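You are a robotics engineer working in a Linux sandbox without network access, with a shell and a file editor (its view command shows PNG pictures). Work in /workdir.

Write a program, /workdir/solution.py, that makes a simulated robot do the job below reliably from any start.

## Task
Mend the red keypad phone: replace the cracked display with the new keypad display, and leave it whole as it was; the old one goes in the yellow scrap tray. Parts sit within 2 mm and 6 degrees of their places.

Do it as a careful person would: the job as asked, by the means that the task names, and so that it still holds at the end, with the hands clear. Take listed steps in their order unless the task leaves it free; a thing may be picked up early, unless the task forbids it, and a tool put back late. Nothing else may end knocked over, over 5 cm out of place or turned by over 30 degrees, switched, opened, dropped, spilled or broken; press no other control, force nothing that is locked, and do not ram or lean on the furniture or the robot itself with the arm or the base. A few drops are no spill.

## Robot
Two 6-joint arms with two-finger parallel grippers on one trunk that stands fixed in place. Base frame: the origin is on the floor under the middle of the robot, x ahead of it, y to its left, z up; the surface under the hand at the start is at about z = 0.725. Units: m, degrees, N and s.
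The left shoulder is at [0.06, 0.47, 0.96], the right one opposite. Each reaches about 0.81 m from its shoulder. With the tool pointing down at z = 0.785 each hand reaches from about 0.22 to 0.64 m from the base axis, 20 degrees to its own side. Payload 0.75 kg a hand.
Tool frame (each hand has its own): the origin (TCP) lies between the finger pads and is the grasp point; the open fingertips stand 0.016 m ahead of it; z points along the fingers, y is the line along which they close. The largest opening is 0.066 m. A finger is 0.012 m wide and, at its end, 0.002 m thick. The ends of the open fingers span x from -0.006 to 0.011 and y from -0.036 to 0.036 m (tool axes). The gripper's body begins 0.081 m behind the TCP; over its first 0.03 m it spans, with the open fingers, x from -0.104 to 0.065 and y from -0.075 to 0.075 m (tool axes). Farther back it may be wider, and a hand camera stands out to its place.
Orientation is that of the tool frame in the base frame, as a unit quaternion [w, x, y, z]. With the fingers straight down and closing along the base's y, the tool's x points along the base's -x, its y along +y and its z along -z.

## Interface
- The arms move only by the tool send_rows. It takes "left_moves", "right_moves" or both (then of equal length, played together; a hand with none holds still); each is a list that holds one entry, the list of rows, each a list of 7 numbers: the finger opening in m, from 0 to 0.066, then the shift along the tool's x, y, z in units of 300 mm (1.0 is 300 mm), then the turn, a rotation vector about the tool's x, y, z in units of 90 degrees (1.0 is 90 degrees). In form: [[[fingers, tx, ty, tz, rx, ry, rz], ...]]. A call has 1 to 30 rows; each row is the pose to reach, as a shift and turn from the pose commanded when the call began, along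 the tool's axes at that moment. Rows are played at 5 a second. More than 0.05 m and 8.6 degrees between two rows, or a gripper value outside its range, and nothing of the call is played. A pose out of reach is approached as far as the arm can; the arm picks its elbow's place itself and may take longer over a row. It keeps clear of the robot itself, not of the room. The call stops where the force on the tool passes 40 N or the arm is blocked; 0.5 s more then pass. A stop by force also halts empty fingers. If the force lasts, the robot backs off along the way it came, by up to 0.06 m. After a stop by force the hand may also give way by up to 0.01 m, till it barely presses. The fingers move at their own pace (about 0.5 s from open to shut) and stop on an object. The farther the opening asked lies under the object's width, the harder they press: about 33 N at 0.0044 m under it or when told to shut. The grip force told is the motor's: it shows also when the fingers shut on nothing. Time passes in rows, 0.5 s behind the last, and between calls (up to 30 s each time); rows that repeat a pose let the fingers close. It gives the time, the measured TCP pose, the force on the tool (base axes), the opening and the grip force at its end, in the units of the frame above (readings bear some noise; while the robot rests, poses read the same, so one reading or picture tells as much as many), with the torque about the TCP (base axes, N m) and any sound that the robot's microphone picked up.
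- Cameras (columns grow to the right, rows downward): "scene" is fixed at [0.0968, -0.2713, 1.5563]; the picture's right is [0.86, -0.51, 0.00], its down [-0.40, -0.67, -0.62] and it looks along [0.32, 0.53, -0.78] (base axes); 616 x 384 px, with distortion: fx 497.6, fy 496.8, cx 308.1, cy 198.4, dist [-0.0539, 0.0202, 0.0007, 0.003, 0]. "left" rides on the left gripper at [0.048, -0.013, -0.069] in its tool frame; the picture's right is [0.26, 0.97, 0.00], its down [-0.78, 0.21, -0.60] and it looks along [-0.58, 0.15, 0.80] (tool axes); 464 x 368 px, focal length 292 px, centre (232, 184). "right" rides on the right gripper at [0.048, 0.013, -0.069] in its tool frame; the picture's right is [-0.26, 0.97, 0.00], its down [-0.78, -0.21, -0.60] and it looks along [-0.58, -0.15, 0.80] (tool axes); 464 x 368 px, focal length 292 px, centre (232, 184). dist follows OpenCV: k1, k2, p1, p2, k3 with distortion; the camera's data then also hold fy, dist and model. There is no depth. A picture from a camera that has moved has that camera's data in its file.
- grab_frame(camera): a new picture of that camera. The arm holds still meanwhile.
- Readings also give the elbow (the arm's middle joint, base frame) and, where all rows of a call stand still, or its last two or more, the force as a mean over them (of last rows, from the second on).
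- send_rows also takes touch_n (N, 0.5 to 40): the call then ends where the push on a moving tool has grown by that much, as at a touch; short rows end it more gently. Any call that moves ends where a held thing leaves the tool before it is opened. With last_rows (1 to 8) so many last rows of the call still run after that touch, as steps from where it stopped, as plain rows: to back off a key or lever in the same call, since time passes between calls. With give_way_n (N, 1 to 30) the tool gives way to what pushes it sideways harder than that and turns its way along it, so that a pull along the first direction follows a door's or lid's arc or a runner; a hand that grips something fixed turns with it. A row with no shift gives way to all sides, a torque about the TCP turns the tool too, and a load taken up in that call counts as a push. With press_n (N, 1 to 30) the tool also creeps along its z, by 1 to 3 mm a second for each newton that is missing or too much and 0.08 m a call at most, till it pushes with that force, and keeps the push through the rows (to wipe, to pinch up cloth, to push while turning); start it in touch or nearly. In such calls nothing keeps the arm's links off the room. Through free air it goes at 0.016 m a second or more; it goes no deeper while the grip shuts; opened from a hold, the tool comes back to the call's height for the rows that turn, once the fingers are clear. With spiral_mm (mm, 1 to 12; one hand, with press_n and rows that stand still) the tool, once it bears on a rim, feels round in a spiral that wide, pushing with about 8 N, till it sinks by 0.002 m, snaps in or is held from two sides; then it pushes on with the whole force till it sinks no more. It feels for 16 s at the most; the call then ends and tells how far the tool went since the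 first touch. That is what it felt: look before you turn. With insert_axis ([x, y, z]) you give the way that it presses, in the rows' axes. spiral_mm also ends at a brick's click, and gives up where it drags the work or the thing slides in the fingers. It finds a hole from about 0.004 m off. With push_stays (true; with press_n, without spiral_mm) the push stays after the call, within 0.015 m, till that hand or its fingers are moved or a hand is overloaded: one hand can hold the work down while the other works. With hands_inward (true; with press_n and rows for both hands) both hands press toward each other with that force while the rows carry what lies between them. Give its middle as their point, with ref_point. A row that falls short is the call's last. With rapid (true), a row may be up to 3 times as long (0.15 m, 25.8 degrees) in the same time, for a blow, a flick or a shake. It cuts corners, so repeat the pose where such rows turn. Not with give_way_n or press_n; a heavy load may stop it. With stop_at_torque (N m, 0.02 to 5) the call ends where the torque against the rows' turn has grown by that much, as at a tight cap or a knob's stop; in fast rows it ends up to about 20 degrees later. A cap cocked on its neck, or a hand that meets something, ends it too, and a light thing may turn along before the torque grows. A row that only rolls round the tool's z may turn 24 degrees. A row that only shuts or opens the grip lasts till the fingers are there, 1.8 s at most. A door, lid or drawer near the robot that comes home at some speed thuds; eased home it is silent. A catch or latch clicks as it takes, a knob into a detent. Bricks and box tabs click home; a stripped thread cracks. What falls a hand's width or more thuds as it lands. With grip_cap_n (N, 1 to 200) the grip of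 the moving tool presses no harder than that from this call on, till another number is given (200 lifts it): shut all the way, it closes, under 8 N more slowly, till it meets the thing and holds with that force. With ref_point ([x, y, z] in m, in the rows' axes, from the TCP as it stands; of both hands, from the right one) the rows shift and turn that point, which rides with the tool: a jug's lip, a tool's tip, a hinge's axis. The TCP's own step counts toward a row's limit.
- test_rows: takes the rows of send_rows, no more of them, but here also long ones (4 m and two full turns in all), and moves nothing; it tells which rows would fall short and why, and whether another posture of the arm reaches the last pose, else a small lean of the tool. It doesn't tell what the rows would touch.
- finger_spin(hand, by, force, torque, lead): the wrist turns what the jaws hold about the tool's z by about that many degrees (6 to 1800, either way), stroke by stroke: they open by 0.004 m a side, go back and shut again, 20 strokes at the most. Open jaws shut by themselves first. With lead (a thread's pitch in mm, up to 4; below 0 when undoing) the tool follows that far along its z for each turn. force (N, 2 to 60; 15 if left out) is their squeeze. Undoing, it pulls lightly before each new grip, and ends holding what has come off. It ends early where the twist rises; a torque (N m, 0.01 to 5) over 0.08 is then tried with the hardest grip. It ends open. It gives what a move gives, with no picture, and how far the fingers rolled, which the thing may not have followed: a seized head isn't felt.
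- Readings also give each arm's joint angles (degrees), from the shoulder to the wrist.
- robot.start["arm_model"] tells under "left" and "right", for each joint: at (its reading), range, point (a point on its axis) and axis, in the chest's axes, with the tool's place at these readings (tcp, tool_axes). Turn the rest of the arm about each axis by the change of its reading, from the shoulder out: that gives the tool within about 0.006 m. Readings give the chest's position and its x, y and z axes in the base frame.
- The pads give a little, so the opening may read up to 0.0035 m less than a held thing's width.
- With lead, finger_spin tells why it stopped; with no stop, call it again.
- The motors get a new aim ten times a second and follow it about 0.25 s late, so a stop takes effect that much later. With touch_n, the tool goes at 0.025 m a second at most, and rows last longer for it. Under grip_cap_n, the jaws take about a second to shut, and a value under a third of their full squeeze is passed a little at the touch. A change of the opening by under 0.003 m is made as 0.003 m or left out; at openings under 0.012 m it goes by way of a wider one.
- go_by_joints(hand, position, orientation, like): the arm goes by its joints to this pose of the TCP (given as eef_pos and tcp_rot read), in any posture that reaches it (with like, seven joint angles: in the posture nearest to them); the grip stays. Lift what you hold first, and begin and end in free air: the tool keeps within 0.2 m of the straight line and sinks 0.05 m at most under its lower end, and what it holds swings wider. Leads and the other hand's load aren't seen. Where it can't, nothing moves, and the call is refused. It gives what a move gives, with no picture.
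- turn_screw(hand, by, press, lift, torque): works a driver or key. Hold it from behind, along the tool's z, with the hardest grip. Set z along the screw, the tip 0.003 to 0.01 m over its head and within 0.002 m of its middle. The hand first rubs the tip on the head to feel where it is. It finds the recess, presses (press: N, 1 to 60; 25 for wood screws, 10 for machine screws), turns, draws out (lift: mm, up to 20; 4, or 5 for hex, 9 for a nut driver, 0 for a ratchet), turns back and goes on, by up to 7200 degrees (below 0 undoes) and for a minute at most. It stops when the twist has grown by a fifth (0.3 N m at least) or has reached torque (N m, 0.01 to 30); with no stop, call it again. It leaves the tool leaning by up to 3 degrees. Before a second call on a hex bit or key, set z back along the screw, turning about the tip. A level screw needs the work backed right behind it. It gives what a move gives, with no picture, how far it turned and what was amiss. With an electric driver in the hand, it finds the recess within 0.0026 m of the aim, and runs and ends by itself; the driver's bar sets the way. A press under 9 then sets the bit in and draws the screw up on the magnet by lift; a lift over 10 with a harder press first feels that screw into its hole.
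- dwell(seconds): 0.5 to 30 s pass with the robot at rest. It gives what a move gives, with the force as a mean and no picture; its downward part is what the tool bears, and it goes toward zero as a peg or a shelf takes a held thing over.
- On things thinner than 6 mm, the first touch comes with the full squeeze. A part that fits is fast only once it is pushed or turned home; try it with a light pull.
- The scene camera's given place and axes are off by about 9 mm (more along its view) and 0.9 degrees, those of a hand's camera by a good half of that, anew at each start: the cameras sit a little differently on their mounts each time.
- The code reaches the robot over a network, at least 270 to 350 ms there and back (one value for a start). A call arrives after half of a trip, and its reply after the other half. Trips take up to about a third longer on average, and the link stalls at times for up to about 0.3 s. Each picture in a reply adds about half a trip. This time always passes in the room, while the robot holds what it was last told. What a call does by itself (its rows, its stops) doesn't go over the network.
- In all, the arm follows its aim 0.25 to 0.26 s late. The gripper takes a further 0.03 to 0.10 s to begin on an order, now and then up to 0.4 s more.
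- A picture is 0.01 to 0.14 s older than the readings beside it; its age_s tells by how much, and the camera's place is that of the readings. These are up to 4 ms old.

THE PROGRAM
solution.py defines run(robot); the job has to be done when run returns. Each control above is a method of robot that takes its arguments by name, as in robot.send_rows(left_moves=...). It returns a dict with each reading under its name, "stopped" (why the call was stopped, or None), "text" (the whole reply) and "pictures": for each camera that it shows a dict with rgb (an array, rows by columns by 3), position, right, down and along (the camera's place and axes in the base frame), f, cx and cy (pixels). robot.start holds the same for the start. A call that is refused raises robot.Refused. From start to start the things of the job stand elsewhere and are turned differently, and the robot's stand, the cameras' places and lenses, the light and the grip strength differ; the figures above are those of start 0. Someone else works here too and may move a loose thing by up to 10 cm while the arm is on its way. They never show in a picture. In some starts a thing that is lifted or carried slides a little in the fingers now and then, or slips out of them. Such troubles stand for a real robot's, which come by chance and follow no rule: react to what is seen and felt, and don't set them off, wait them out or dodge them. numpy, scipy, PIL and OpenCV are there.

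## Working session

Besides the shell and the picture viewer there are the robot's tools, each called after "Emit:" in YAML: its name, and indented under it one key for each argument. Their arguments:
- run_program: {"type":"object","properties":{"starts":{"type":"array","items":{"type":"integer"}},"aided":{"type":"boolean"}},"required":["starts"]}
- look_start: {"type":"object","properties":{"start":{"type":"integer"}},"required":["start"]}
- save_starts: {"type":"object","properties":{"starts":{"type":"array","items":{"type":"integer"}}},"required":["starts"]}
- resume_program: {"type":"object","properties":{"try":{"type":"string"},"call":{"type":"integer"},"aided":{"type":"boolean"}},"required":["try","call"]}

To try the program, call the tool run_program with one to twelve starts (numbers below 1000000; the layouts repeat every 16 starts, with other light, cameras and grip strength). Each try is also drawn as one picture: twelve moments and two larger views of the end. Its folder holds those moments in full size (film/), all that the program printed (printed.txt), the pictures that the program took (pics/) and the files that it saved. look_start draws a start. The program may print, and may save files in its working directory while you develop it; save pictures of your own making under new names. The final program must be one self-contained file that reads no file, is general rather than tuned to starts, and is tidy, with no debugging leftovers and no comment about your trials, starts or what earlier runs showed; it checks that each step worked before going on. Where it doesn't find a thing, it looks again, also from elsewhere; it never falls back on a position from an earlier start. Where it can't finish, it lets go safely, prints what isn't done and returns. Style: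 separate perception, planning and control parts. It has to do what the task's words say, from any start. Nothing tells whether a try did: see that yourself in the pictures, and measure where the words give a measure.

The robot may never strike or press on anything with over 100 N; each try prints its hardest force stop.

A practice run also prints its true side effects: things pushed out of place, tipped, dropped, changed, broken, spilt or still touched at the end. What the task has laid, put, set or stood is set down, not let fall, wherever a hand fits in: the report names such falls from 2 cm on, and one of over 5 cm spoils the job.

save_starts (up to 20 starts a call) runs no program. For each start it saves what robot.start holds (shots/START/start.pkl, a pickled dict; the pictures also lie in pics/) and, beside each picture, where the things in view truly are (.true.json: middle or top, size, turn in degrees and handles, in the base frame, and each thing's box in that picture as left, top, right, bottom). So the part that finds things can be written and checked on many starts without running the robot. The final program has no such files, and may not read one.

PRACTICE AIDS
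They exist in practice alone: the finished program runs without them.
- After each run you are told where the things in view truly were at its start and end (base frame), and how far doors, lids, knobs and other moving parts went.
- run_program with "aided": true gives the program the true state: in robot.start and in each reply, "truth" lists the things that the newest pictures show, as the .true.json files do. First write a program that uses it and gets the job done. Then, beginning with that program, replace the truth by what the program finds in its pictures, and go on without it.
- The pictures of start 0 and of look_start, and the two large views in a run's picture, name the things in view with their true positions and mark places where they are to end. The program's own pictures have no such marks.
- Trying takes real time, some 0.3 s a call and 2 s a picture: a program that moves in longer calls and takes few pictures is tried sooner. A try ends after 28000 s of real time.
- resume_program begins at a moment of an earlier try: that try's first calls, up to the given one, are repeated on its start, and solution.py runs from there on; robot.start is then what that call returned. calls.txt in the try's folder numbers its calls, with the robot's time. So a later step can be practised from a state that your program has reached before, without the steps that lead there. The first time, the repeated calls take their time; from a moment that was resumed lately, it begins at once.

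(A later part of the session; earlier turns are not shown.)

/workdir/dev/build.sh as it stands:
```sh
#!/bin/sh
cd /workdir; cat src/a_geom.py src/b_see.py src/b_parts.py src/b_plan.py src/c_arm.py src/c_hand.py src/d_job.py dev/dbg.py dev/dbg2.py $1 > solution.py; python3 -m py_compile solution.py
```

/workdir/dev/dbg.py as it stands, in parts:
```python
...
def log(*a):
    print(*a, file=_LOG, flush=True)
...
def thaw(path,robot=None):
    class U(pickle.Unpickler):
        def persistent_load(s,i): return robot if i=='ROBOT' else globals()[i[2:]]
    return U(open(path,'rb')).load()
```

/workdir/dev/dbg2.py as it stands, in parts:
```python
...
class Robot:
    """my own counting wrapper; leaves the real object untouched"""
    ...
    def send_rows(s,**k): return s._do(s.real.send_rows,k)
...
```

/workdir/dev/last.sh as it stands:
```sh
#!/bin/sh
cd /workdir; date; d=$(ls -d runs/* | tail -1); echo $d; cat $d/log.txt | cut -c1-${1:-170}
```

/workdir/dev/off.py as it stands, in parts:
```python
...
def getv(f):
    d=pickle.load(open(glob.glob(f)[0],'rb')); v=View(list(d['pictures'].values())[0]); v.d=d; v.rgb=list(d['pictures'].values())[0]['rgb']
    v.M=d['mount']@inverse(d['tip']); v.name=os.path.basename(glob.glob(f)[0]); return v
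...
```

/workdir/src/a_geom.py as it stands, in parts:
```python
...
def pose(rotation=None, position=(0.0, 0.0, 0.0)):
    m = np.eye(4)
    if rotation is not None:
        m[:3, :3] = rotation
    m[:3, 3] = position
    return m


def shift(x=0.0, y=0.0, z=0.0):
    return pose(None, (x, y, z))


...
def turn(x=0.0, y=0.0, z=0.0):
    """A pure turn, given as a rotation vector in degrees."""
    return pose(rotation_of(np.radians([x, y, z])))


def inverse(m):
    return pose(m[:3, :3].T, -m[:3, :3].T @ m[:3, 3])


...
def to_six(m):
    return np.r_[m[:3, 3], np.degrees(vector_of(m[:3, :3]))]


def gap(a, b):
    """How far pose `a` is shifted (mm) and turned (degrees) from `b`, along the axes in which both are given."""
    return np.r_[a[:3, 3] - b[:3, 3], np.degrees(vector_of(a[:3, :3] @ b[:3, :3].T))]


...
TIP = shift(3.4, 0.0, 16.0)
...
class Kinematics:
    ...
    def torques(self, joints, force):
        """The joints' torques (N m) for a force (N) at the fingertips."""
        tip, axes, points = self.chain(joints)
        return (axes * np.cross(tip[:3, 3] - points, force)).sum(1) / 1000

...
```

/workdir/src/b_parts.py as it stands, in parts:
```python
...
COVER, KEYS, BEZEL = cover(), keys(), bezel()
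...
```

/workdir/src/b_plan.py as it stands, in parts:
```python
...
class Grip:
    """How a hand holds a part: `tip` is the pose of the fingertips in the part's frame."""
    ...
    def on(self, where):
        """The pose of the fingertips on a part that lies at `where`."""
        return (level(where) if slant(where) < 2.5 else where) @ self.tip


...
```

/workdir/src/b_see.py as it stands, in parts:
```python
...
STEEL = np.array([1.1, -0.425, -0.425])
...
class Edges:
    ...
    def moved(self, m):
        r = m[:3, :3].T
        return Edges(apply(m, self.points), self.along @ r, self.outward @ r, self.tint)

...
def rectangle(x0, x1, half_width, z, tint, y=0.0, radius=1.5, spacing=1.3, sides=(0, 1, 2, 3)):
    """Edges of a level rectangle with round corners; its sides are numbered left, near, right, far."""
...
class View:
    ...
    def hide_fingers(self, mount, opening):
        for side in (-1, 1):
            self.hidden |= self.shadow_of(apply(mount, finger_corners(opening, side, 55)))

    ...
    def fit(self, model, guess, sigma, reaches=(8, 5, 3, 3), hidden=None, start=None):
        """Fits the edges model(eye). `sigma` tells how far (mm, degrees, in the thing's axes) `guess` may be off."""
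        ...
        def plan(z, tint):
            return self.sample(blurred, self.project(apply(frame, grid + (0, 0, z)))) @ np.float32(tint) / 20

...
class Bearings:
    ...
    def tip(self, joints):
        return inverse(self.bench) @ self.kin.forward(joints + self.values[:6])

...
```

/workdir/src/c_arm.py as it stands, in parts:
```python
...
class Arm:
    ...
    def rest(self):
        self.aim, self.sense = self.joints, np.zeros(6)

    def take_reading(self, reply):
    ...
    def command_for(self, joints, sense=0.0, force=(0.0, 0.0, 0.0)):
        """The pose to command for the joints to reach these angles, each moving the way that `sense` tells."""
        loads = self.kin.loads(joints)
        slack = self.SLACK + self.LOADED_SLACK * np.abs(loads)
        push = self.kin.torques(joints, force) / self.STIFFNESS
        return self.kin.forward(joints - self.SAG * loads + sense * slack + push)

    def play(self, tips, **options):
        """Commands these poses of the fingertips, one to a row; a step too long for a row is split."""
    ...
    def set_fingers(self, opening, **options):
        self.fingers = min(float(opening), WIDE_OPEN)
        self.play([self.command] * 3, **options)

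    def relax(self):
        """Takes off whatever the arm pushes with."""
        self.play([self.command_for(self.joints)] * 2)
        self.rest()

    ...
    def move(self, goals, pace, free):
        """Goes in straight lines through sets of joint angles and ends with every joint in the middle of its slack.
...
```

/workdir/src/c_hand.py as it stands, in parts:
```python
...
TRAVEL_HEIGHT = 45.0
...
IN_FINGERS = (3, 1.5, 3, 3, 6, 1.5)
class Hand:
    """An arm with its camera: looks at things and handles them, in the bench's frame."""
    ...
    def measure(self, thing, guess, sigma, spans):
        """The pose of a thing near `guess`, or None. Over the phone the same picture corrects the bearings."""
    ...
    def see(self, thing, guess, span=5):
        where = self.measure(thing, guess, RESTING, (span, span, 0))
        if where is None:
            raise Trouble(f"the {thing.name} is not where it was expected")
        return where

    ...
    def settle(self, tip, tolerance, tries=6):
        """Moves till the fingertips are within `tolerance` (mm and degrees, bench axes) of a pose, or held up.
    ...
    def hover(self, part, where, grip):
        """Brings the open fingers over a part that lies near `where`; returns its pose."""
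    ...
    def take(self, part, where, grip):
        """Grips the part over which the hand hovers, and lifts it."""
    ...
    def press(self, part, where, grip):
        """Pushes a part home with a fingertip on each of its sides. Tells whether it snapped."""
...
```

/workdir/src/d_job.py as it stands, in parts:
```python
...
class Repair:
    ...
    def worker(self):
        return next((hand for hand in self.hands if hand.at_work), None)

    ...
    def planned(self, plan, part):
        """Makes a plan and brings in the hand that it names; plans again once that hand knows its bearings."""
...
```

Emit:
resume_program:
  try: "036_start13"
  call: 58
  aided: true

```text
start 13: the program ran to its end; ended at 114 s after 16 calls; force stops 0; side effects: kp front is still touched; picture: runs/048_start13/film.png
truly, at the start (base frame, m): new keypad display middle [0.417, -0.125, 0.738], turned -90.0 degrees; grey keypad middle [0.392, -0.03, 0.763], turned -90.0 degrees; keypad phone body middle [0.42, -0.03, 0.753], turned -90.0 degrees; red front cover middle [0.42, -0.03, 0.76], turned -90.0 degrees; cracked display middle [0.441, -0.03, 0.758], turned -90.0 degrees; scrap top [0.331, -0.156, 0.733], turned -179.0 degrees; phone vice middle [0.42, -0.03, 0.742], turned -90.0 degrees; green repair mat middle [0.42, -0.03, 0.73], turned -90.0 degrees; charger switch middle [0.575, -0.35, 0.747], turned to -12.0 degrees (shut -12.0, open 12.0); battery charger middle [0.62, -0.32, 0.737], turned -90.0 degrees; yellow scrap tray middle [0.331, -0.156, 0.74], turned -179.0 degrees; red screwdriver middle [0.62, -0.187, 0.732], turned -86.0 degrees; spare battery middle [0.6, 0.065, 0.727], turned -84.0 degrees; spare battery middle [0.612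, -0.02, 0.727], turned -93.0 degrees; spare battery middle [0.624, -0.105, 0.727], turned -88.0 degrees; battery charger cord middle [0.779, -0.312, 0.734]
truly, at the end (base frame, m): new keypad display middle [0.417, -0.125, 0.738], turned -90.0 degrees; grey keypad middle [0.405, -0.02, 0.763], turned -88.0 degrees; keypad phone body middle [0.432, -0.019, 0.753], turned -88.0 degrees; steel display bezel middle [0.454, -0.018, 0.76], turned -88.0 degrees; red front cover middle [0.432, -0.018, 0.76], turned -88.0 degrees; cracked display middle [0.454, -0.018, 0.758], turned -88.0 degrees; scrap top [0.331, -0.156, 0.733], turned -179.0 degrees; phone vice middle [0.432, -0.019, 0.742], turned -88.0 degrees; green repair mat middle [0.42, -0.03, 0.73], turned -90.0 degrees; yellow scrap tray middle [0.331, -0.156, 0.74], turned -179.0 degrees; spare battery middle [0.612, -0.02, 0.727], turned -93.0 degrees; spare battery middle [0.6, 0.065, 0.727], turned -84.0 degrees; spare battery middle [0.624, -0.105, 0.727], turned -88.0 degrees; yellow cleaning sponge middle [0.715, 0.015, 0.733]; charger switch middle [0.575, -0.35, 0.747], turned to -12.0 degrees (shut -12.0, open 12.0); battery charger middle [0.62, -0.32, 0.737], turned -90.0 degrees
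truly, parts that move: charger switch turns from -12 (shut) to 12 (open) degrees: -12 at the start, -12 to -12 on the way, -12 at the end
```

```bash
cd /workdir && dev/last.sh | grep -v grasp | head -40
```

```text
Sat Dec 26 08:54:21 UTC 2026
runs/048_start13
(0, -3, 0) [ 0.07 -0.03  0.07 -0.11  0.14 -0.03] [ 4.3 -2.4 -5.6] [0.18, -0.1, 0.1]
    v001 cover off [-0.31  0.2  -0.01 -0.75 -0.13  0.12] 0.98 210 / 1.00 83 dpred [-0.13  0.01 -0.02]
(0, -3, 3) [-5.23 -2.54  0.37  0.09  0.14 -0.33] [ -2.6   7.5 -11.3] [-0.02, -0.02, 0.02]
    v002 cover off [-5.21  0.14 -0.01 -0.52 -0.17  0.09] 0.99 212 / 0.86 56 dpred [ 0.41  2.42 -0.26]
(3, 0, 0) [-3.63 -1.86 -0.33 -0.05  0.14 -0.25] [-3.4 -5.2 -6.7] [0.17, 0.11, -0.01]
    v003 cover off [-0.56  0.22 -0.06 -0.72 -0.22  0.16] 1.00 214 / 1.00 71 dpred [ 3.02 -0.59  0.61]
(3, 0, 3) [-3.53 -1.9  -0.33 -0.13  0.15 -0.39] [-3.9 -5.  -8.3] [0.06, 0.23, 0.06]
    v004 cover off [-0.41  0.24 -0.02 -0.76 -0.18  0.1 ] 1.00 213 / 1.00 75 dpred [0.02 0.07 0.02]
(0, 3, 3) [14.43 12.41  0.23  0.01 -0.14  2.14] [ 3.3 -7.1 -9.1] [-0.26, 0.26, 0.04]
    v005 cover off [17.47 14.36  0.53 -0.54 -0.19  2.63] 1.00 214 / 0.00 0 dpred [-0. -0. -0.]
(-3, 0, 3) [14.13 12.26  0.53  0.09 -0.14  2.28] [ 5.4  4.6 -7.3] [-0.09, -0.21, 0.05]
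    v006 cover off [17.13 14.21  0.8  -0.52 -0.21  2.76] 1.00 214 / 0.00 0 dpred [-0. -0. -0.]
(0, 0, -8) [12.85 11.63  0.16  0.46  0.22  2.27] [-1.   6.9 15.5] [-0.31, -0.23, 0.1]
    v007 cover off [15.75 13.47  0.61 -0.47 -0.14  2.7 ] 1.00 212 / 0.00 0 dpred [-0. -0. -0.]
(0, 0, 3) [13.15 11.69  0.26  0.68  0.21  2.33] [-1.6  6.8 -8.3] [-0.11, 0.05, 0.19]
    v008 cover off [16.01 13.5   0.68 -0.37 -0.17  2.74] 1.00 213 / 0.00 0 dpred [-0. -0. -0.]
```

```bash
cd /workdir && cat > dev/e40.py <<'EOF'
def run(robot):
    robot=Robot(robot)
    J,_,_,_=thaw('/workdir/runs/036_start13/s3.state',robot)
    h=J.worker(); a=h.arm; a.take_reading(robot.start); a.command=a.command_for(a.joints); a.rest(); a.doubt=1
    log(robot.start['text'])
    w=h.see(COVER,COVER.seat)
    log(a.reply['time_s'],to_six(inverse(w)@h.tip()@turn(x=180)),a.opening,a.force)
EOF
dev/build.sh dev/e40.py
```

```text
(no output)
```

Emit:
resume_program:
  try: "036_start13"
  call: 30
  aided: true

```text
start 13: the program ran to its end; ended at 52 s after 1 calls; force stops 0; side effects: none; picture: runs/049_start13/film.png
truly, at the start (base frame, m): new keypad display middle [0.417, -0.125, 0.738], turned -90.0 degrees; grey keypad middle [0.392, -0.03, 0.763], turned -90.0 degrees; keypad phone body middle [0.42, -0.03, 0.753], turned -90.0 degrees; red front cover middle [0.42, -0.03, 0.76], turned -90.0 degrees; cracked display middle [0.441, -0.03, 0.758], turned -90.0 degrees; scrap top [0.331, -0.156, 0.733], turned -179.0 degrees; phone vice middle [0.42, -0.03, 0.742], turned -90.0 degrees; green repair mat middle [0.42, -0.03, 0.73], turned -90.0 degrees; charger switch middle [0.575, -0.35, 0.747], turned to -12.0 degrees (shut -12.0, open 12.0); battery charger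 middle [0.62, -0.32, 0.737], turned -90.0 degrees; yellow scrap tray middle [0.331, -0.156, 0.74], turned -179.0 degrees; red screwdriver middle [0.62, -0.187, 0.732], turned -86.0 degrees; spare battery middle [0.6, 0.065, 0.727], turned -84.0 degrees; spare battery middle [0.612, -0.02, 0.727], turned -93.0 degrees; spare battery middle [0.624, -0.105, 0.727], turned -88.0 degrees; battery charger cord middle [0.779, -0.312, 0.734]
truly, at the end (base frame, m): new keypad display middle [0.417, -0.125, 0.738], turned -90.0 degrees; grey keypad middle [0.392, -0.03, 0.763], turned -90.0 degrees; keypad phone body middle [0.42, -0.03, 0.753], turned -90.0 degrees; steel display bezel middle [0.441, -0.03, 0.76], turned -90.0 degrees; red front cover middle [0.42, -0.03, 0.76], turned -90.0 degrees; cracked display middle [0.441, -0.03, 0.758], turned -90.0 degrees; phone vice middle [0.42, -0.03, 0.742], turned -90.0 degrees; green repair mat middle [0.42, -0.03, 0.73], turned -90.0 degrees; yellow scrap tray middle [0.331, -0.156, 0.74], turned -179.0 degrees; spare battery middle [0.612, -0.02, 0.727], turned -93.0 degrees; spare battery middle [0.6, 0.065, 0.727], turned -84.0 degrees; spare battery middle [0.624, -0.105, 0.727], turned -88.0 degrees; yellow cleaning sponge middle [0.715, 0.015, 0.733]; charger switch middle [0.575, -0.35, 0.747], turned to -12.0 degrees (shut -12.0, open 12.0); battery charger middle [0.62, -0.32, 0.737], turned -90.0 degrees; keypad leaflet middle [0.847, 0.06, 0.858], turned -91.0 degrees
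truly, parts that move: charger switch turns from -12 (shut) to 12 (open) degrees: -12 at the start, -12 to -12 on the way, -12 at the end
```

```bash
cd /workdir && dev/last.sh 300| grep -v grasp | head -40
```

```text
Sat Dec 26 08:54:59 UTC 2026
runs/049_start13
time_s: 51.6
left_eef_pos: [0.4077, -0.0403, 0.7825]
left_tcp_rot: [-0.009, 0.964, -0.02, 0.264]
left_ft_force: [-1.7, 4.9, 0.7]
left_moment: [-0.06, -0.04, 0.01]
left_opening: 0.0571
left_grip_force: 0.0
left_joint angles: [64.3, 59.2, 0.0, 52.0, -32.4, 59.4, -103.6]
left_elbow: [0.185, 0.21, 1.0629]
right_eef_pos: [0.3416, -0.3757, 0.99]
right_tcp_rot: [-0.012, -0.003, 1.0, -0.003]
right_ft_force: [0.2, 0.6, -1.1]
right_moment: [0.01, -0.02, 0.04]
right_opening: 0.066
right_grip_force: 0.0
right_joint angles: [18.5, -9.0, 0.0, 113.6, 0.0, 76.8, 18.1]
right_elbow: [0.071, -0.4659, 1.266]
left joints allow a turn about the tool's z of: [70.0, -280.0]
chest position: [-0.0, -0.0001, 0.9601]
chest axes: [[1.0, 0.0, 0.0], [0.0, 1.0, 0.0], [0.0, 0.0, 1.0]]
    v001 cover off [-0.02  0.06  0.23 -0.48 -0.2   0.12] 0.99 234 / 1.00 119 dpred [-0.56  1.71  0.15]
51.6 [ -0.32   0.71   7.25   0.59 -26.78   0.11] 57.1 [-1.7  4.9  0.7]
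```

Emit:
resume_program:
  try: "036_start13"
  call: 31
  aided: true

```text
start 13: the program ran to its end; ended at 54 s after 1 calls; force stops 0; side effects: none; picture: runs/050_start13/film.png
truly, at the start (base frame, m): new keypad display middle [0.417, -0.125, 0.738], turned -90.0 degrees; grey keypad middle [0.392, -0.03, 0.763], turned -90.0 degrees; keypad phone body middle [0.42, -0.03, 0.753], turned -90.0 degrees; red front cover middle [0.42, -0.03, 0.76], turned -90.0 degrees; cracked display middle [0.441, -0.03, 0.758], turned -90.0 degrees; scrap top [0.331, -0.156, 0.733], turned -179.0 degrees; phone vice middle [0.42, -0.03, 0.742], turned -90.0 degrees; green repair mat middle [0.42, -0.03, 0.73], turned -90.0 degrees; charger switch middle [0.575, -0.35, 0.747], turned to -12.0 degrees (shut -12.0, open 12.0); battery charger middle [0.62, -0.32, 0.737], turned -90.0 degrees; yellow scrap tray middle [0.331, -0.156, 0.74], turned -179.0 degrees; red screwdriver middle [0.62, -0.187, 0.732], turned -86.0 degrees; spare battery middle [0.6, 0.065, 0.727], turned -84.0 degrees; spare battery middle [0.612, -0.02, 0.727], turned -93.0 degrees; spare battery middle [0.624, -0.105, 0.727], turned -88.0 degrees; battery charger cord middle [0.779, -0.312, 0.734]
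truly, at the end (base frame, m): new keypad display middle [0.417, -0.125, 0.738], turned -90.0 degrees; grey keypad middle [0.392, -0.03, 0.763], turned -90.0 degrees; keypad phone body middle [0.42, -0.03, 0.753], turned -90.0 degrees; steel display bezel middle [0.441, -0.03, 0.76], turned -90.0 degrees; red front cover middle [0.42, -0.03, 0.76], turned -90.0 degrees; cracked display middle [0.441, -0.03, 0.758], turned -90.0 degrees; phone vice middle [0.42, -0.03, 0.742], turned -90.0 degrees; green repair mat middle [0.42, -0.03, 0.73], turned -90.0 degrees; yellow scrap tray middle [0.331, -0.156, 0.74], turned -179.0 degrees; spare battery middle [0.612, -0.02, 0.727], turned -93.0 degrees; spare battery middle [0.6, 0.065, 0.727], turned -84.0 degrees; spare battery middle [0.624, -0.105, 0.727], turned -88.0 degrees; yellow cleaning sponge middle [0.715, 0.015, 0.733]; charger switch middle [0.575, -0.35, 0.747], turned to -12.0 degrees (shut -12.0, open 12.0); battery charger middle [0.62, -0.32, 0.737], turned -90.0 degrees; keypad leaflet middle [0.847, 0.06, 0.858], turned -91.0 degrees
truly, parts that move: charger switch turns from -12 (shut) to 12 (open) degrees: -12 at the start, -12 to -12 on the way, -12 at the end
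```

```bash
cd /workdir && dev/last.sh 300| grep -v "^right\|chest" | head -40; ls runs/036_start13/film runs/050_start13/film
```

```text
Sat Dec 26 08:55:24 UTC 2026
runs/050_start13
time_s: 53.4
left_eef_pos: [0.4081, -0.0403, 0.7777]
left_tcp_rot: [-0.007, 0.965, -0.023, 0.262]
left_ft_force: [3.1, -5.0, -0.8]
left_moment: [0.02, 0.02, 0.01]
left_opening: 0.0571
left_grip_force: 0.0
left_joint angles: [64.2, 59.5, 0.0, 52.3, -32.3, 58.5, -103.8]
left_elbow: [0.186, 0.21, 1.0609]
left joints allow a turn about the tool's z of: [70.0, -270.0]
    v001 cover off [-0.11  0.09  0.18 -0.47 -0.21  0.11] 0.99 227 / 1.00 90 dpred [-0.5   1.64  0.13]
53.4 [  0.15   0.59   2.53   0.28 -26.64  -0.22] 57.1 [ 3.1 -5.  -0.8]
runs/036_start13/film:
00_0s.png
01_13s.png
02_34s.png
03_46s.png
04_57s.png
05_75s.png
06_87s.png
07_106s.png
08_119s.png
09_134s.png
10_159s.png
11_174s.png

runs/050_start13/film:
00_46s.png
01_46s.png
02_46s.png
03_52s.png
04_52s.png
05_52s.png
06_52s.png
07_52s.png
08_52s.png
09_54s.png
10_54s.png
11_54s.png
```

```bash
cd /workdir && cat > dev/e40.py <<'EOF'
GRIP_TOLERANCE = np.array([2.5, 2, 1.2, 0.6, 1.2, 0.7])
def run(robot):
    robot=Robot(robot)
    J,_,_,_=thaw('/workdir/runs/036_start13/s3.state',robot)
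    h=J.worker(); a=h.arm; a.take_reading(robot.start); a.command=a.command_for(a.joints); a.rest(); a.doubt=1
    J.unsure.discard(COVER)
    grip,place=J.planned(J.plan.parking,COVER)
    Hand.rise0=Hand.rise
    def rise(s,height=TRAVEL_HEIGHT,pace=8.0):
        if s.held:
            a=s.arm; t0=a.tip.copy(); q0=a.joints.copy()
            sg=np.sign(a.kin.torques(q0,(0,0,1)).round(2))
            for k,F in [(.5,0),(1,0)]+[(1,1.5*i) for i in range(1,5)]:
                a.play([a.command_for(q0,k*sg,(0,0,F))]*3)
                log(k,F,gap(a.tip,t0),a.force,a.reply['left_moment'],a.opening,a.reply['time_s'])
                if 'pop' in a.reply['text']: break
        else: s.rise0(height,pace)
    Hand.rise=rise
    w=J.hover(COVER,grip)
    log('snapped',h.press(COVER,w,grip))
    h.take(COVER,J.hover(COVER,grip),grip)
EOF
dev/build.sh dev/e40.py
```

```text
(no output)
```

Emit:
resume_program:
  try: "036_start13"
  call: 34
  aided: true

```text
start 13: the program ran to its end; ended at 111 s after 35 calls; force stops 0; side effects: kp front is still touched; picture: runs/051_start13/film.png
truly, at the start (base frame, m): new keypad display middle [0.417, -0.125, 0.738], turned -90.0 degrees; grey keypad middle [0.392, -0.03, 0.763], turned -90.0 degrees; keypad phone body middle [0.42, -0.03, 0.753], turned -90.0 degrees; red front cover middle [0.42, -0.03, 0.76], turned -90.0 degrees; cracked display middle [0.441, -0.03, 0.758], turned -90.0 degrees; scrap top [0.331, -0.156, 0.733], turned -179.0 degrees; phone vice middle [0.42, -0.03, 0.742], turned -90.0 degrees; green repair mat middle [0.42, -0.03, 0.73], turned -90.0 degrees; charger switch middle [0.575, -0.35, 0.747], turned to -12.0 degrees (shut -12.0, open 12.0); battery charger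 middle [0.62, -0.32, 0.737], turned -90.0 degrees; yellow scrap tray middle [0.331, -0.156, 0.74], turned -179.0 degrees; red screwdriver middle [0.62, -0.187, 0.732], turned -86.0 degrees; spare battery middle [0.6, 0.065, 0.727], turned -84.0 degrees; spare battery middle [0.612, -0.02, 0.727], turned -93.0 degrees; spare battery middle [0.624, -0.105, 0.727], turned -88.0 degrees; battery charger cord middle [0.779, -0.312, 0.734]
truly, at the end (base frame, m): new keypad display middle [0.417, -0.125, 0.738], turned -90.0 degrees; grey keypad middle [0.393, -0.03, 0.763], turned -90.0 degrees; keypad phone body middle [0.421, -0.03, 0.754], turned -90.0 degrees; steel display bezel middle [0.442, -0.03, 0.761], turned -90.0 degrees; red front cover middle [0.421, -0.03, 0.76], turned -90.0 degrees; cracked display middle [0.442, -0.03, 0.759], turned -90.0 degrees; scrap top [0.331, -0.156, 0.733], turned -179.0 degrees; phone vice middle [0.421, -0.03, 0.743], turned -90.0 degrees; green repair mat middle [0.42, -0.03, 0.73], turned -90.0 degrees; yellow scrap tray middle [0.331, -0.156, 0.74], turned -179.0 degrees; spare battery middle [0.612, -0.02, 0.727], turned -93.0 degrees; spare battery middle [0.6, 0.065, 0.727], turned -84.0 degrees; spare battery middle [0.624, -0.105, 0.727], turned -88.0 degrees; yellow cleaning sponge middle [0.715, 0.015, 0.733]; charger switch middle [0.575, -0.35, 0.747], turned to -12.0 degrees (shut -12.0, open 12.0); battery charger middle [0.62, -0.32, 0.737], turned -90.0 degrees
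truly, parts that move: charger switch turns from -12 (shut) to 12 (open) degrees: -12 at the start, -12 to -12 on the way, -12 at the end
```

```bash
cd /workdir && dev/last.sh | head -50
```

```text
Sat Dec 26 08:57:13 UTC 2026
runs/051_start13
      TEXT ['taken']
        rise [-0.31  2.99 -4.98  0.53  0.01  0.2 ]
        rise [ 1.02 -0.79  0.03 -0.15 -0.23  0.02]
        travel [ 0.64  3.75 -1.75  0.37 -0.05  0.29]
    v001 cover off [-0.43  0.32  0.04 -0.77 -0.3   0.12] 0.98 243 / 1.00 139 dpred [-0.81  1.31  0.01]
        settle [ 0.84  0.93 -1.12  0.26  0.17  0.04]
        settle [ 1.49  1.48 -1.71  0.27  0.03  0.05]
        settle [ 1.85  1.2   2.33 -0.04 -0.31 -0.12]
        settle [-0.24  1.94  1.21  0.11  0.17  0.26]
        settle [ 0.81  1.05 -0.74 -0.17 -0.2  -0.01]
        settle [ 1.35  1.21  3.08  0.11 -0.07  0.23]
      press 8 [-2.5  2.9 14.9] [ 0.56  0.02  0.2   0.17 -0.19  0.04]
      press 14 [ 0.2  1.8 22.5] [ 0.45 -0.14  0.13 -0.06 -0.09 -0.  ]
      press 19 [ 2.7 -3.3 27.5] [ 0.39 -0.07  0.17 -0.42 -0.1   0.06]
      press 24 [ 2.5 -2.5 34.9] [ 0.31 -0.13  0.07 -0.43  0.15  0.05]
      press 28 [ 2.3 -1.4 39.7] [ 0.39 -0.07 -0.12 -0.54  0.26  0.03]
        rise [-0.39  2.83 -4.88  0.12  0.12 -0.12]
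        rise [-0.71  3.04 -2.41  0.32  0.13  0.01]
snapped False
        travel [ 2.13  0.4   2.02 -0.08 -0.07  0.07]
    v002 cover off [-0.33  0.2   0.07 -0.71 -0.26  0.09] 0.98 253 / 1.00 146 dpred [ 0.42 -0.68  0.2 ]
        settle [-0.85 -0.29 -0.13 -0.2   0.08 -0.03]
    v003 cover off [-0.37  0.31  0.03 -0.82 -0.26  0.11] 0.98 237 / 1.00 131 dpred [-0.23  1.02 -0.15]
        settle [-1.64 -0.11 -1.87 -0.25  0.06 -0.25]
        settle [-2.2   0.49 -0.73  0.15  0.08  0.05]
    v004 cover off [-0.36  0.28  0.02 -0.68 -0.19  0.12] 1.00 230 / 1.00 99 dpred [0.37 0.06 0.  ]
        before [ -1.83   0.55   4.     0.89 -26.73  -0.2 ]
0.5 0 [0.  0.1 0.  0.  0.  0. ] [ 0.9 -0.4 -3.7] [0.06, -0.06, -0.08] 47.300000000000004 102.6
1 0 [ 0.    0.14  0.    0.08 -0.    0.14] [ 0.6 -3.2 -3.7] [0.21, 0.11, -0.09] 47.300000000000004 104.1
1 1.5 [0.1 0.  0.  0.  0.  0. ] [ 2.  -3.8 -3.5] [0.26, 0.18, 0.09] 47.300000000000004 105.6
1 3.0 [0.1 0.1 0.  0.  0.  0. ] [-1.2  2.7 -6.9] [0.06, -0.08, 0.05] 47.300000000000004 107.0
1 4.5 [ 0.1   0.09 -0.    0.03  0.   -0.11] [-1.9  3.7 -9.2] [0.07, -0.08, 0.02] 47.300000000000004 108.5
1 6.0 [ 1.03 -0.    0.63 -0.   -0.14 -0.  ] [ -0.3   1.4 -11.3] [0.07, 0.19, 0.0] 47.300000000000004 110.0
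    v005 cover off [-0.41  0.24  0.02 -0.76 -0.19  0.16] 1.00 211 / 1.00 91 dpred [-1.1  -0.06 -0.58]
        grasp [ -1.82   0.07   4.22   0.94 -26.73  -0.2 ] op 47.3 F [ -0.3   1.4 -11.3]
```

```bash
cd /workdir && cat > tmp/q2.py <<'EOF'
exec(open('dev/off.py').read())
for f in ['runs/036_start13/v009.pkl','runs/036_start13/v010.pkl','runs/049_start13/v001.pkl','runs/050_start13/v001.pkl','runs/044_start13/v005.pkl','runs/047_start13/v001.pkl','runs/047_start13/v002.pkl','runs/036_start13/v011.pkl','runs/036_start13/v013.pkl','runs/051_start13/v002.pkl']:
    v=getv(f); v.hide_fingers(v.d['mount'],v.d['opening'])
    c=v.fit(COVER.edges,v.M@COVER.seat,(4,4,3,1.5,1.5,4),(4,3,3)).pose@inverse(COVER.seat)
    k=v.fit(lambda e:KEYS.marks.moved(KEYS.seat),c,(2,2,.01,.01,.01,1),(4,3,3))
    z=v.fit(lambda e:rectangle(4.36,44.9,15.9,32.2,-STEEL),c,(2,2,.01,.01,.01,1),(3,3,3))
    print(f[5:],'cover',to_six(inverse(v.M)@c)[:3],'keys-cover',to_six(inverse(c)@k.pose)[[0,1,5]],'bezel-cover',to_six(inverse(c)@z.pose)[[0,1,5]],z.share)
EOF
python3 tmp/q2.py
```

```text
036_start13/v009.pkl cover [-0.04 -0.14  0.21] keys-cover [0.08 0.15 0.08] bezel-cover [-0.39  0.47 -0.08] 0.5822784810126582
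036_start13/v010.pkl cover [-0.01 -0.17  0.2 ] keys-cover [0.09 0.15 0.12] bezel-cover [-0.36 -1.04 -0.13] 0.704225352112676
049_start13/v001.pkl cover [ 0.08 -0.19  0.23] keys-cover [0.08 0.13 0.08] bezel-cover [-0.35 -1.24 -0.12] 0.7101449275362319
050_start13/v001.pkl cover [-0.01 -0.15  0.17] keys-cover [0.11 0.11 0.07] bezel-cover [-0.36 -1.32 -0.1 ] 0.7230769230769231
044_start13/v005.pkl cover [ 0.06 -0.21  0.24] keys-cover [0.12 0.13 0.07] bezel-cover [-0.33 -1.23 -0.15] 0.7230769230769231
047_start13/v001.pkl cover [-0.33  0.08  0.07] keys-cover [ 0.33 -0.21  0.02] bezel-cover [-0.26 -1.   -0.41] 0.7101449275362319
047_start13/v002.pkl cover [-0.25  0.08  0.08] keys-cover [ 0.33 -0.21 -0.02] bezel-cover [-0.32 -0.97 -0.39] 0.7142857142857143
036_start13/v011.pkl cover [-0.23  0.04  0.08] keys-cover [ 0.36 -0.2  -0.06] bezel-cover [-0.13 -0.8  -0.41] 0.7230769230769231
036_start13/v013.pkl cover [-0.21 -0.01  0.04] keys-cover [ 0.34 -0.17  0.09] bezel-cover [-0.28  0.68 -0.16] 0.5581395348837209
051_start13/v002.pkl cover [-0.2   0.01  0.1 ] keys-cover [ 0.34 -0.16  0.1 ] bezel-cover [-0.29  0.67 -0.19] 0.5517241379310345
```

```bash
cd /workdir && cat > dev/e40.py <<'EOF'
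def run(robot):
    robot=Robot(robot)
    J,_,_,_=thaw('/workdir/runs/036_start10/s2.state',robot)
    grip,place=J.planned(J.plan.parking,COVER); h=grip.hand; a=h.arm
    w=J.hover(COVER,grip); tip=grip.on(w)
    h.settle(tip,(2,1,1,1,1,1))
    def look(tag):
        w=h.see(COVER,COVER.seat)
        log(tag,to_six(inverse(w)@h.tip()@turn(x=180)),a.force)
        return w
    for y in (5,6.5,8,10):
        h.move(shift(y=y)@tip,pace=2.0,free=False); look('push %g'%y)
    h.move(shift(-4,10,4)@tip,pace=2.0,free=False); look('drag')
    h.settle(tip,(2,1,1,1,1,1)); w=look('back')
    h.held,h.grasp=COVER,inverse(h.tip())@w
    for f in (5,25): a.set_fingers(0,grip_cap_n=f)
    t0=a.tip.copy(); q0=a.joints.copy()
    sg=np.sign(a.kin.torques(q0,(0,0,1)).round(2))
    for k,F in [(.5,0),(1,0)]+[(1,1.5*i) for i in range(1,4)]:
        a.play([a.command_for(q0,k*sg,(0,0,F))]*3)
        log(k,F,gap(a.tip,t0),a.force)
        if 'pop' in a.reply['text']: break
EOF
dev/build.sh dev/e40.py; grep "^STEP 2" runs/036_start10/log.txt
```

```text
STEP 2 take_off cover call 9 t 13.5
```

Emit:
resume_program:
  try: "036_start10"
  call: 9
  aided: true

```text
start 10: the program ran to its end; ended at 44 s after 21 calls; force stops 0; side effects: kp front is still touched; picture: runs/052_start10/film.png
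truly, at the start (base frame, m): new keypad display middle [0.518, 0.025, 0.738], turned -90.0 degrees; grey keypad middle [0.493, 0.12, 0.763], turned -90.0 degrees; keypad phone body middle [0.52, 0.12, 0.753], turned -90.0 degrees; steel display bezel middle [0.542, 0.12, 0.76], turned -90.0 degrees; red front cover middle [0.52, 0.12, 0.76], turned -90.0 degrees; cracked display middle [0.542, 0.12, 0.758], turned -90.0 degrees; scrap top [0.52, -0.06, 0.733], turned -90.0 degrees; yellow scrap tray middle [0.52, -0.06, 0.74], turned -90.0 degrees; phone vice middle [0.52, 0.12, 0.742], turned -90.0 degrees; green repair mat middle [0.52, 0.12, 0.73], turned -90.0 degrees; spare battery middle [0.7, 0.215, 0.727], turned -84.0 degrees
truly, at the end (base frame, m): new keypad display middle [0.517, 0.025, 0.738], turned -90.0 degrees; grey keypad middle [0.492, 0.12, 0.763], turned -90.0 degrees; keypad phone body middle [0.52, 0.12, 0.753], turned -90.0 degrees; steel display bezel middle [0.541, 0.12, 0.76], turned -90.0 degrees; red front cover middle [0.52, 0.12, 0.761], turned -90.0 degrees; cracked display middle [0.541, 0.12, 0.758], turned -90.0 degrees; scrap top [0.52, -0.06, 0.733], turned -90.0 degrees; phone vice middle [0.52, 0.12, 0.742], turned -90.0 degrees; green repair mat middle [0.52, 0.12, 0.73], turned -90.0 degrees; yellow scrap tray middle [0.52, -0.06, 0.74], turned -90.0 degrees; spare battery middle [0.712, 0.13, 0.727], turned -93.0 degrees; spare battery middle [0.7, 0.215, 0.727], turned -84.0 degrees; spare battery middle [0.724, 0.045, 0.727], turned -88.0 degrees; red screwdriver middle [0.72, -0.037, 0.732], turned -86.0 degrees; yellow cleaning sponge middle [0.815, 0.165, 0.733]; battery charger middle [0.72, -0.17, 0.737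], turned -90.0 degrees
truly, parts that move: charger switch turns from -12 (shut) to 12 (open) degrees: -12 at the start, -12 to -12 on the way, -12 at the end
```

```bash
cd /workdir && dev/last.sh | head -50
```

```text
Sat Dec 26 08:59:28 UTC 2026
runs/052_start10
        travel [ 2.88  0.63  1.6  -0.08 -0.    0.34]
    v001 cover off [ 0.08  0.14  0.29  0.02  0.12 -0.02] 0.95 262 / 1.00 105 dpred [-0.05  0.97  0.  ]
        settle [ 0.22 -1.83  1.16 -0.17 -0.14 -0.16]
        settle [-1.65 -0.6   1.45  0.04 -0.02  0.09]
        settle [ 0.85 -0.56  0.14 -0.08 -0.02  0.08]
    v002 cover off [ 0.04  0.13  0.25  0.15  0.1  -0.03] 0.94 238 / 1.00 91 dpred [ 0.4  -0.13 -0.03]
push 5 [ -0.79   4.47   3.16  -0.22 -12.13   0.09] [-0.9  0.3  0. ]
    v003 cover off [ 0.16  0.11  0.31  0.21  0.11 -0.02] 0.94 239 / 1.00 92 dpred [ 0.    0.12 -0.02]
push 6.5 [  0.18   3.76   3.42  -0.47 -12.38  -0.24] [ 2.6 -2.8 -1.2]
    v004 cover off [ 0.13  0.12  0.29  0.18  0.12 -0.02] 0.94 237 / 1.00 92 dpred [ 0.18 -0.16  0.  ]
push 8 [ -0.46   4.35   3.32  -0.43 -12.29  -0.39] [ 1.7 -2.2 -0.3]
    v005 cover off [ 0.13  0.12  0.31  0.16  0.1  -0.05] 0.94 234 / 1.00 92 dpred [-0.1  -0.18  0.2 ]
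push 10 [ -1.06   4.53   3.51  -0.5  -12.27  -0.34] [ 0.4 -1.2 -1.8]
    v006 cover off [ 0.02  0.1   0.19 -0.04  0.08 -0.08] 0.94 227 / 1.00 90 dpred [-0.09  0.04 -0.19]
drag [ -4.5    4.69   6.78  -0.37 -12.38  -0.11] [ 0.4 -2.7 -1. ]
        settle [ 0.22  0.42 -0.22  0.16  0.15 -0.04]
    v007 cover off [ 0.3   0.03  0.31  0.28  0.17 -0.04] 0.94 240 / 1.00 86 dpred [0.09 0.   0.14]
back [  0.08   0.56   3.41  -0.07 -12.03   0.04] [-2.6  2.4 -1.5]
0.5 0 [-0.1  0.1  0.1  0.   0.   0. ] [-1.   1.2 -4. ]
      TEXT ['heard: pop']
1 0 [ 0.5 -0.3  1.5  0.   0.   0. ] [-4.1  3.3 -0.7]
```

```bash
cd /workdir && for r in 032_start13 034_start13; do echo == $r; grep -E "^(STEP|PARK|PICK|TROUBLE|END)|TEXT|keypad  (off|at)|bezel off|cover (off|at)" runs/$r/log.txt | cut -c1-110 | head -32; done
```

```text
== 032_start13
STEP 0 survey scrap tray call 0 t 0.0
STEP 1 survey new display call 7 t 10.9
STEP 2 take_off cover call 9 t 13.2
PARK cover right 9 [  30. -157.] cost 12.4 right spare [60, 150, 60, 56] clear [94, 125, 94, 97]
    v005 cover off [ 0.37 -0.21  0.32  0.07  0.06  0.06] 1.00 251 / 1.00 103 dpred [-0.18  0.19 -0.16]
    v006 cover off [ 0.34 -0.13  0.29 -0.16  0.13  0.04] 0.97 255 / 1.00 94 dpred [-0.08  0.35 -0.17]
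    v007 cover off [ 0.29 -0.12  0.23 -0.11  0.05  0.05] 0.96 239 / 1.00 88 dpred [ 0.04 -0.24  0.38]
    v008 cover off [ 0.4  -0.11  0.31 -0.35  0.08  0.01] 0.95 252 / 1.00 90 dpred [-0.15  0.05 -0.19]
    v009 cover off [ 0.37 -0.12  0.29 -0.3   0.09  0.01] 0.96 250 / 1.00 87 dpred [ 0.12  0.23 -0.15]
      TEXT ['heard: pop']
    v010 cover off [ 0.76  0.11 10.43 -0.56  0.32 -0.12] 0.96 233 / 1.00 55 dpred [-0.21 -0.37  0.14]
    v011 cover at [  32.47 -155.04   49.44    0.54   -0.79   -0.08] 0.99 239
    v012 cover at [  31.47 -156.      1.87    0.03    0.05    0.18] 0.95 260
STEP 3 take_off keypad with the key board call 43 t 62.2
PARK keypad with the key board right 9 [ 50. -77.] cost 9.7 right spare [78, 83, 78, 71] clear [65, 145, 65, 7
    v013 keypad  off [ 0.36 -0.14  0.42 -0.58 -0.69  0.05] 0.95 174 / 1.00 164 dpred [ 0.24 -0.17  0.07]
    v014 keypad  off [ 0.39 -0.19  0.43 -1.25 -0.76  0.06] 0.94 172 / 1.00 161 dpred [-0.3  -0.08  0.01]
    v015 keypad  off [ 0.47 -0.22  0.44 -0.91 -1.02 -0.06] 0.90 165 / 1.00 139 dpred [ 0.21 -0.12  0.2 ]
    v016 keypad  off [ 0.26 -0.14  0.24 -0.79 -0.45  0.03] 0.79 144 / 1.00 136 dpred [-0.11  0.   -0.27]
    v017 keypad  off [ 1.23  0.35 13.39 -1.37 -0.04 -0.  ] 0.82 115 / 1.00 94 dpred [ 0.18  0.15 -0.7 ]
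    v018 keypad  at [ 52.98 -78.66  49.07   0.92  -0.56  -0.27] 0.94 132
    v019 keypad  at [ 50.71 -76.98   0.15  -0.26  -0.13  -0.02] 0.95 163
STEP 4 take_off bezel call 72 t 105.4
PARK bezel right 24 [ 0. 78.] cost 18.3 right spare [78, 23, 78, 72] clear [102, 77, 102, 105]
    v020 bezel off [ 0.01 -0.01  0.7   0.27 -0.28  0.04] 0.90 221 / 1.00 277 dpred [-0.55  1.25  0.92]
    v021 bezel off [-0.01  0.03  0.53  0.13 -0.31  0.02] 0.81 200 / 1.00 263 dpred [-0.18 -0.16 -0.04]
    v022 bezel off [-0.02 -0.02  0.58  0.03 -0.38  0.1 ] 0.77 190 / 0.99 248 dpred [ 0.14  0.08 -0.13]
      TEXT ['heard: pop']
    v023 bezel off [ 0.35  1.11 13.06 -0.41 -0.43 -0.  ] 0.70 150 / 1.00 239 dpred [0.18 0.04 0.13]
STEP 5 scrap cracked display call 93 t 136.6
PICK cracked display right 9 cost 0.4 right spare [45, 172] clear [120, 43]
TROUBLE the scrap tray is not to be found
== 034_start13
STEP 0 survey scrap tray call 0 t 0.0
STEP 1 survey new display call 7 t 10.8
STEP 2 take_off cover call 13 t 21.4
PARK cover right 9 [  30. -157.] cost 12.4 right spare [60, 148, 60, 55] clear [95, 127, 95, 98]
    v007 cover off [ 0.16 -0.26  0.26  0.14 -0.01  0.01] 0.98 255 / 1.00 96 dpred [-0.95 -0.93 -0.23]
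    v008 cover off [ 0.14 -0.13  0.3  -0.23  0.05  0.01] 0.97 256 / 1.00 93 dpred [0.92 1.49 0.19]
    v009 cover off [ 0.24 -0.2   0.26 -0.16  0.04  0.04] 0.95 240 / 1.00 89 dpred [-1.18 -1.33 -0.37]
    v010 cover off [ 0.08 -0.27  0.26 -0.06  0.05  0.02] 0.96 244 / 1.00 87 dpred [ 0.13 -0.12  0.12]
      TEXT ['heard: pop']
    v011 cover off [-0.57 -1.2  12.49 -0.07  0.22 -0.15] 0.96 229 / 1.00 58 dpred [-0.1  -0.15  0.16]
    v012 cover at [  29.91 -160.14   44.19    0.16   -0.32   -0.12] 0.98 233
    v013 cover at [  29.77 -155.49    1.57    0.36    0.05    0.  ] 0.95 258
STEP 3 take_off keypad with the key board call 40 t 61.2
PARK keypad with the key board right 9 [ 60. -77.] cost 9.9 right spare [77, 75, 77, 70] clear [66, 156, 66, 7
    v014 keypad  off [ 0.15 -0.11  0.24 -0.77  0.1   0.18] 0.90 164 / 1.00 162 dpred [ 0.36 -0.13 -0.33]
    v015 keypad  off [ 0.36 -0.16  0.37 -0.91 -0.4   0.09] 0.93 171 / 1.00 162 dpred [-0.12  0.01  0.19]
    v016 keypad  off [ 0.37 -0.07  0.31 -0.86 -0.35 -0.07] 0.82 150 / 1.00 135 dpred [0.38 0.6  0.28]
    v017 keypad  off [ 0.32 -0.1   0.22 -0.69 -0.37  0.07] 0.89 163 / 1.00 134 dpred [-0.31 -0.33 -0.08]
    v018 keypad  off [ 1.31  0.23 13.01 -1.18 -0.3   0.29] 0.81 114 / 1.00 119 dpred [-0.06 -0.11 -0.15]
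    v019 keypad  at [ 61.53 -79.43  45.94   0.76   0.03  -0.39] 0.95 132
    v020 keypad  at [ 59.49 -75.88   1.2   -0.35  -0.23   0.29] 0.96 176
STEP 4 take_off bezel call 73 t 110.0
PARK bezel right 27 [ 0. 78.] cost 19.9 right spare [83, 27, 83, 78] clear [100, 77, 100, 103]
    v021 bezel off [-0.01 -0.01  0.5  -0.05 -0.19  0.04] 0.93 230 / 1.00 276 dpred [-0.17  0.24  0.3 ]
    v022 bezel off [-0.05 -0.02  0.56  0.04 -0.22  0.01] 0.90 221 / 0.98 259 dpred [0.25 0.42 0.02]
    v023 bezel off [-0.05  0.    0.54 -0.04 -0.07  0.05] 0.86 212 / 0.99 237 dpred [-0.24  0.13 -0.15]
      TEXT ['heard: pop']
    v024 bezel off [ 0.7   1.86 13.22  0.13 -0.85  0.09] 0.78 165 / 1.00 244 dpred [ 0.29 -0.09 -0.04]
STEP 5 scrap cracked display call 100 t 150.1
PICK cracked display right 9 cost 0.4 right spare [46, 174] clear [119, 42]
STEP 6 fit new display call 124 t 186.9
PICK new display right 12 cost 0.2 right spare [138, 52, 45] clear [92, 116, 120]
```

```bash
cd /workdir && cat > dev/e40.py <<'EOF'
def run(robot):
    robot=Robot(robot)
    J,_,_,_=thaw('/workdir/runs/036_start13/s4.state',robot)
    h=J.worker(); a=h.arm; a.take_reading(robot.start); a.fingers=0
    t0=a.tip.copy(); q0=a.joints.copy(); a.command=a.command_for(q0)
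    def go(F,k=1):
        t=a.kin.torques(q0,F); s=k*np.clip(t/0.1,-1,1)
        a.play([a.command_for(q0,s,F)]*3,grip_cap_n=200)
        log(F,gap(a.tip,t0),a.force,a.reply['left_moment'])
        w=h.measure(COVER,h.tip()@h.grasp,IN_FINGERS,(7,3,4))
    for F in [(0,0,-18),(3,-4,-18),(5,-7,-18),(0,0,-18)]: go(F,0.5)
    a.relax(); q0=a.joints.copy(); t0=a.tip.copy()
    s=np.sign(a.kin.torques(q0,(0,0,1)).round(2))
    a.play([a.command_for(q0,s,(0,0,4))]*3); log('pull',gap(a.tip,t0),a.force)
    c0=a.command; c1=a.command_for(q0,s,(0,0,25))
    back=TIP@inverse(c0)
    rows=[[0,*(six[:3]/300).tolist(),*(six[3:]/90).tolist()] for six in [to_six(back@t@inverse(TIP)) for t in (c1,c0,c0,c0)]]
    a.take_reading(robot.send_rows(left_moves=[rows],rapid=True)); log('jerk',gap(a.tip,t0),a.force)
    w=h.measure(COVER,h.tip()@h.grasp,IN_FINGERS,(7,3,4))
EOF
dev/build.sh dev/e40.py
```

```text
(no output)
```

Emit:
resume_program:
  try: "036_start13"
  call: 58
  aided: true

```text
start 13: the program ran to its end; ended at 110 s after 12 calls; force stops 0; side effects: kp front is still touched; picture: runs/053_start13/film.png
truly, at the start (base frame, m): new keypad display middle [0.417, -0.125, 0.738], turned -90.0 degrees; grey keypad middle [0.392, -0.03, 0.763], turned -90.0 degrees; keypad phone body middle [0.42, -0.03, 0.753], turned -90.0 degrees; red front cover middle [0.42, -0.03, 0.76], turned -90.0 degrees; cracked display middle [0.441, -0.03, 0.758], turned -90.0 degrees; scrap top [0.331, -0.156, 0.733], turned -179.0 degrees; phone vice middle [0.42, -0.03, 0.742], turned -90.0 degrees; green repair mat middle [0.42, -0.03, 0.73], turned -90.0 degrees; charger switch middle [0.575, -0.35, 0.747], turned to -12.0 degrees (shut -12.0, open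 12.0); battery charger middle [0.62, -0.32, 0.737], turned -90.0 degrees; yellow scrap tray middle [0.331, -0.156, 0.74], turned -179.0 degrees; red screwdriver middle [0.62, -0.187, 0.732], turned -86.0 degrees; spare battery middle [0.6, 0.065, 0.727], turned -84.0 degrees; spare battery middle [0.612, -0.02, 0.727], turned -93.0 degrees; spare battery middle [0.624, -0.105, 0.727], turned -88.0 degrees; battery charger cord middle [0.779, -0.312, 0.734]
truly, at the end (base frame, m): new keypad display middle [0.417, -0.125, 0.738], turned -90.0 degrees; grey keypad middle [0.394, -0.032, 0.766], turned -90.0 degrees; keypad phone body middle [0.421, -0.032, 0.757], turned -90.0 degrees; steel display bezel middle [0.443, -0.032, 0.763], turned -90.0 degrees; red front cover middle [0.421, -0.032, 0.763], turned -90.0 degrees; cracked display middle [0.443, -0.032, 0.762], turned -90.0 degrees; phone vice middle [0.421, -0.032, 0.745], turned -90.0 degrees; green repair mat middle [0.42, -0.03, 0.73], turned -90.0 degrees; yellow scrap tray middle [0.331, -0.156, 0.74], turned -179.0 degrees; spare battery middle [0.612, -0.02, 0.727], turned -93.0 degrees; spare battery middle [0.6, 0.065, 0.727], turned -84.0 degrees; spare battery middle [0.624, -0.105, 0.727], turned -88.0 degrees; yellow cleaning sponge middle [0.715, 0.015, 0.733]; charger switch middle [0.575, -0.35, 0.747], turned to -12.0 degrees (shut -12.0, open 12.0); battery charger middle [0.62, -0.32, 0.737], turned -90.0 degrees; keypad leaflet middle [0.847, 0.06, 0.858], turned -91.0 degrees
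truly, parts that move: charger switch turns from -12 (shut) to 12 (open) degrees: -12 at the start, -12 to -12 on the way, -12 at the end
```

```bash
cd /workdir && dev/last.sh | head -50
```

```text
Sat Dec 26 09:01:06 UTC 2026
runs/053_start13
(0, 0, -18) [-0.31  0.19  0.   -0.13  0.5   0.09] [ 2.6 -1.7 17.4] [-0.09, -0.35, -0.22]
    v001 cover off [-0.39  0.2  -0.06 -0.71 -0.19  0.21] 0.99 211 / 1.00 68 dpred [ 0.17 -0.09 -0.15]
(3, -4, -18) [-0.35  0.16 -0.34 -0.24  0.73  0.06] [-0.5  0.1 19.9] [0.27, -0.05, -0.14]
    v002 cover off [-0.34  0.2  -0.06 -0.74 -0.21  0.18] 1.00 212 / 1.00 74 dpred [0.1  0.03 0.25]
(5, -7, -18) [-0.13  0.06 -0.32 -0.24  0.62  0.06] [-1.7  3.6 18.9] [0.2, -0.04, 0.01]
    v003 cover off [-0.37  0.19 -0.06 -0.74 -0.25  0.17] 1.00 213 / 1.00 69 dpred [-0.25  0.07 -0.02]
(0, 0, -18) [-0.31  0.15 -0.2  -0.38  0.51  0.14] [ 4.3 -5.7 21.2] [0.07, -0.14, -0.18]
    v004 cover off [-0.42  0.22 -0.07 -0.8  -0.26  0.2 ] 1.00 212 / 1.00 71 dpred [ 0.15 -0.07 -0.16]
pull [0.1 0.1 0.  0.  0.  0. ] [  0.5   1.1 -12.5]
jerk [ 1.4  -2.07  4.   -0.06 -0.    0.22] [ -2.5   6.2 -12.2]
    v005 cover off [-0.22  0.16  0.07 -0.59 -0.19  0.15] 1.00 212 / 1.00 70 dpred [-1.24  1.71 -3.53]
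```

```bash
cd /workdir && cat > dev/e40.py <<'EOF'
def run(robot):
    robot=Robot(robot)
    J,_,_,_=thaw('/workdir/runs/036_start13/s3.state',robot)
    h=J.worker(); a=h.arm; a.take_reading(robot.start); a.command=a.command_for(a.joints); a.rest(); a.doubt=0.3
    def look(tag):
        w=h.see(COVER,COVER.seat)
        log(tag,a.reply['time_s'],to_six(inverse(w)@h.tip()@turn(x=180)),a.opening,a.force)
    a.take_reading(robot.real.dwell(seconds=8)); look('dwelt')
    tip=Grip(h,COVER,27,0).on(COVER.seat)
    for k in range(5):
        h.settle(tip,(0,)*6,1); look('settle')
EOF
dev/build.sh dev/e40.py
```

```text
(no output)
```

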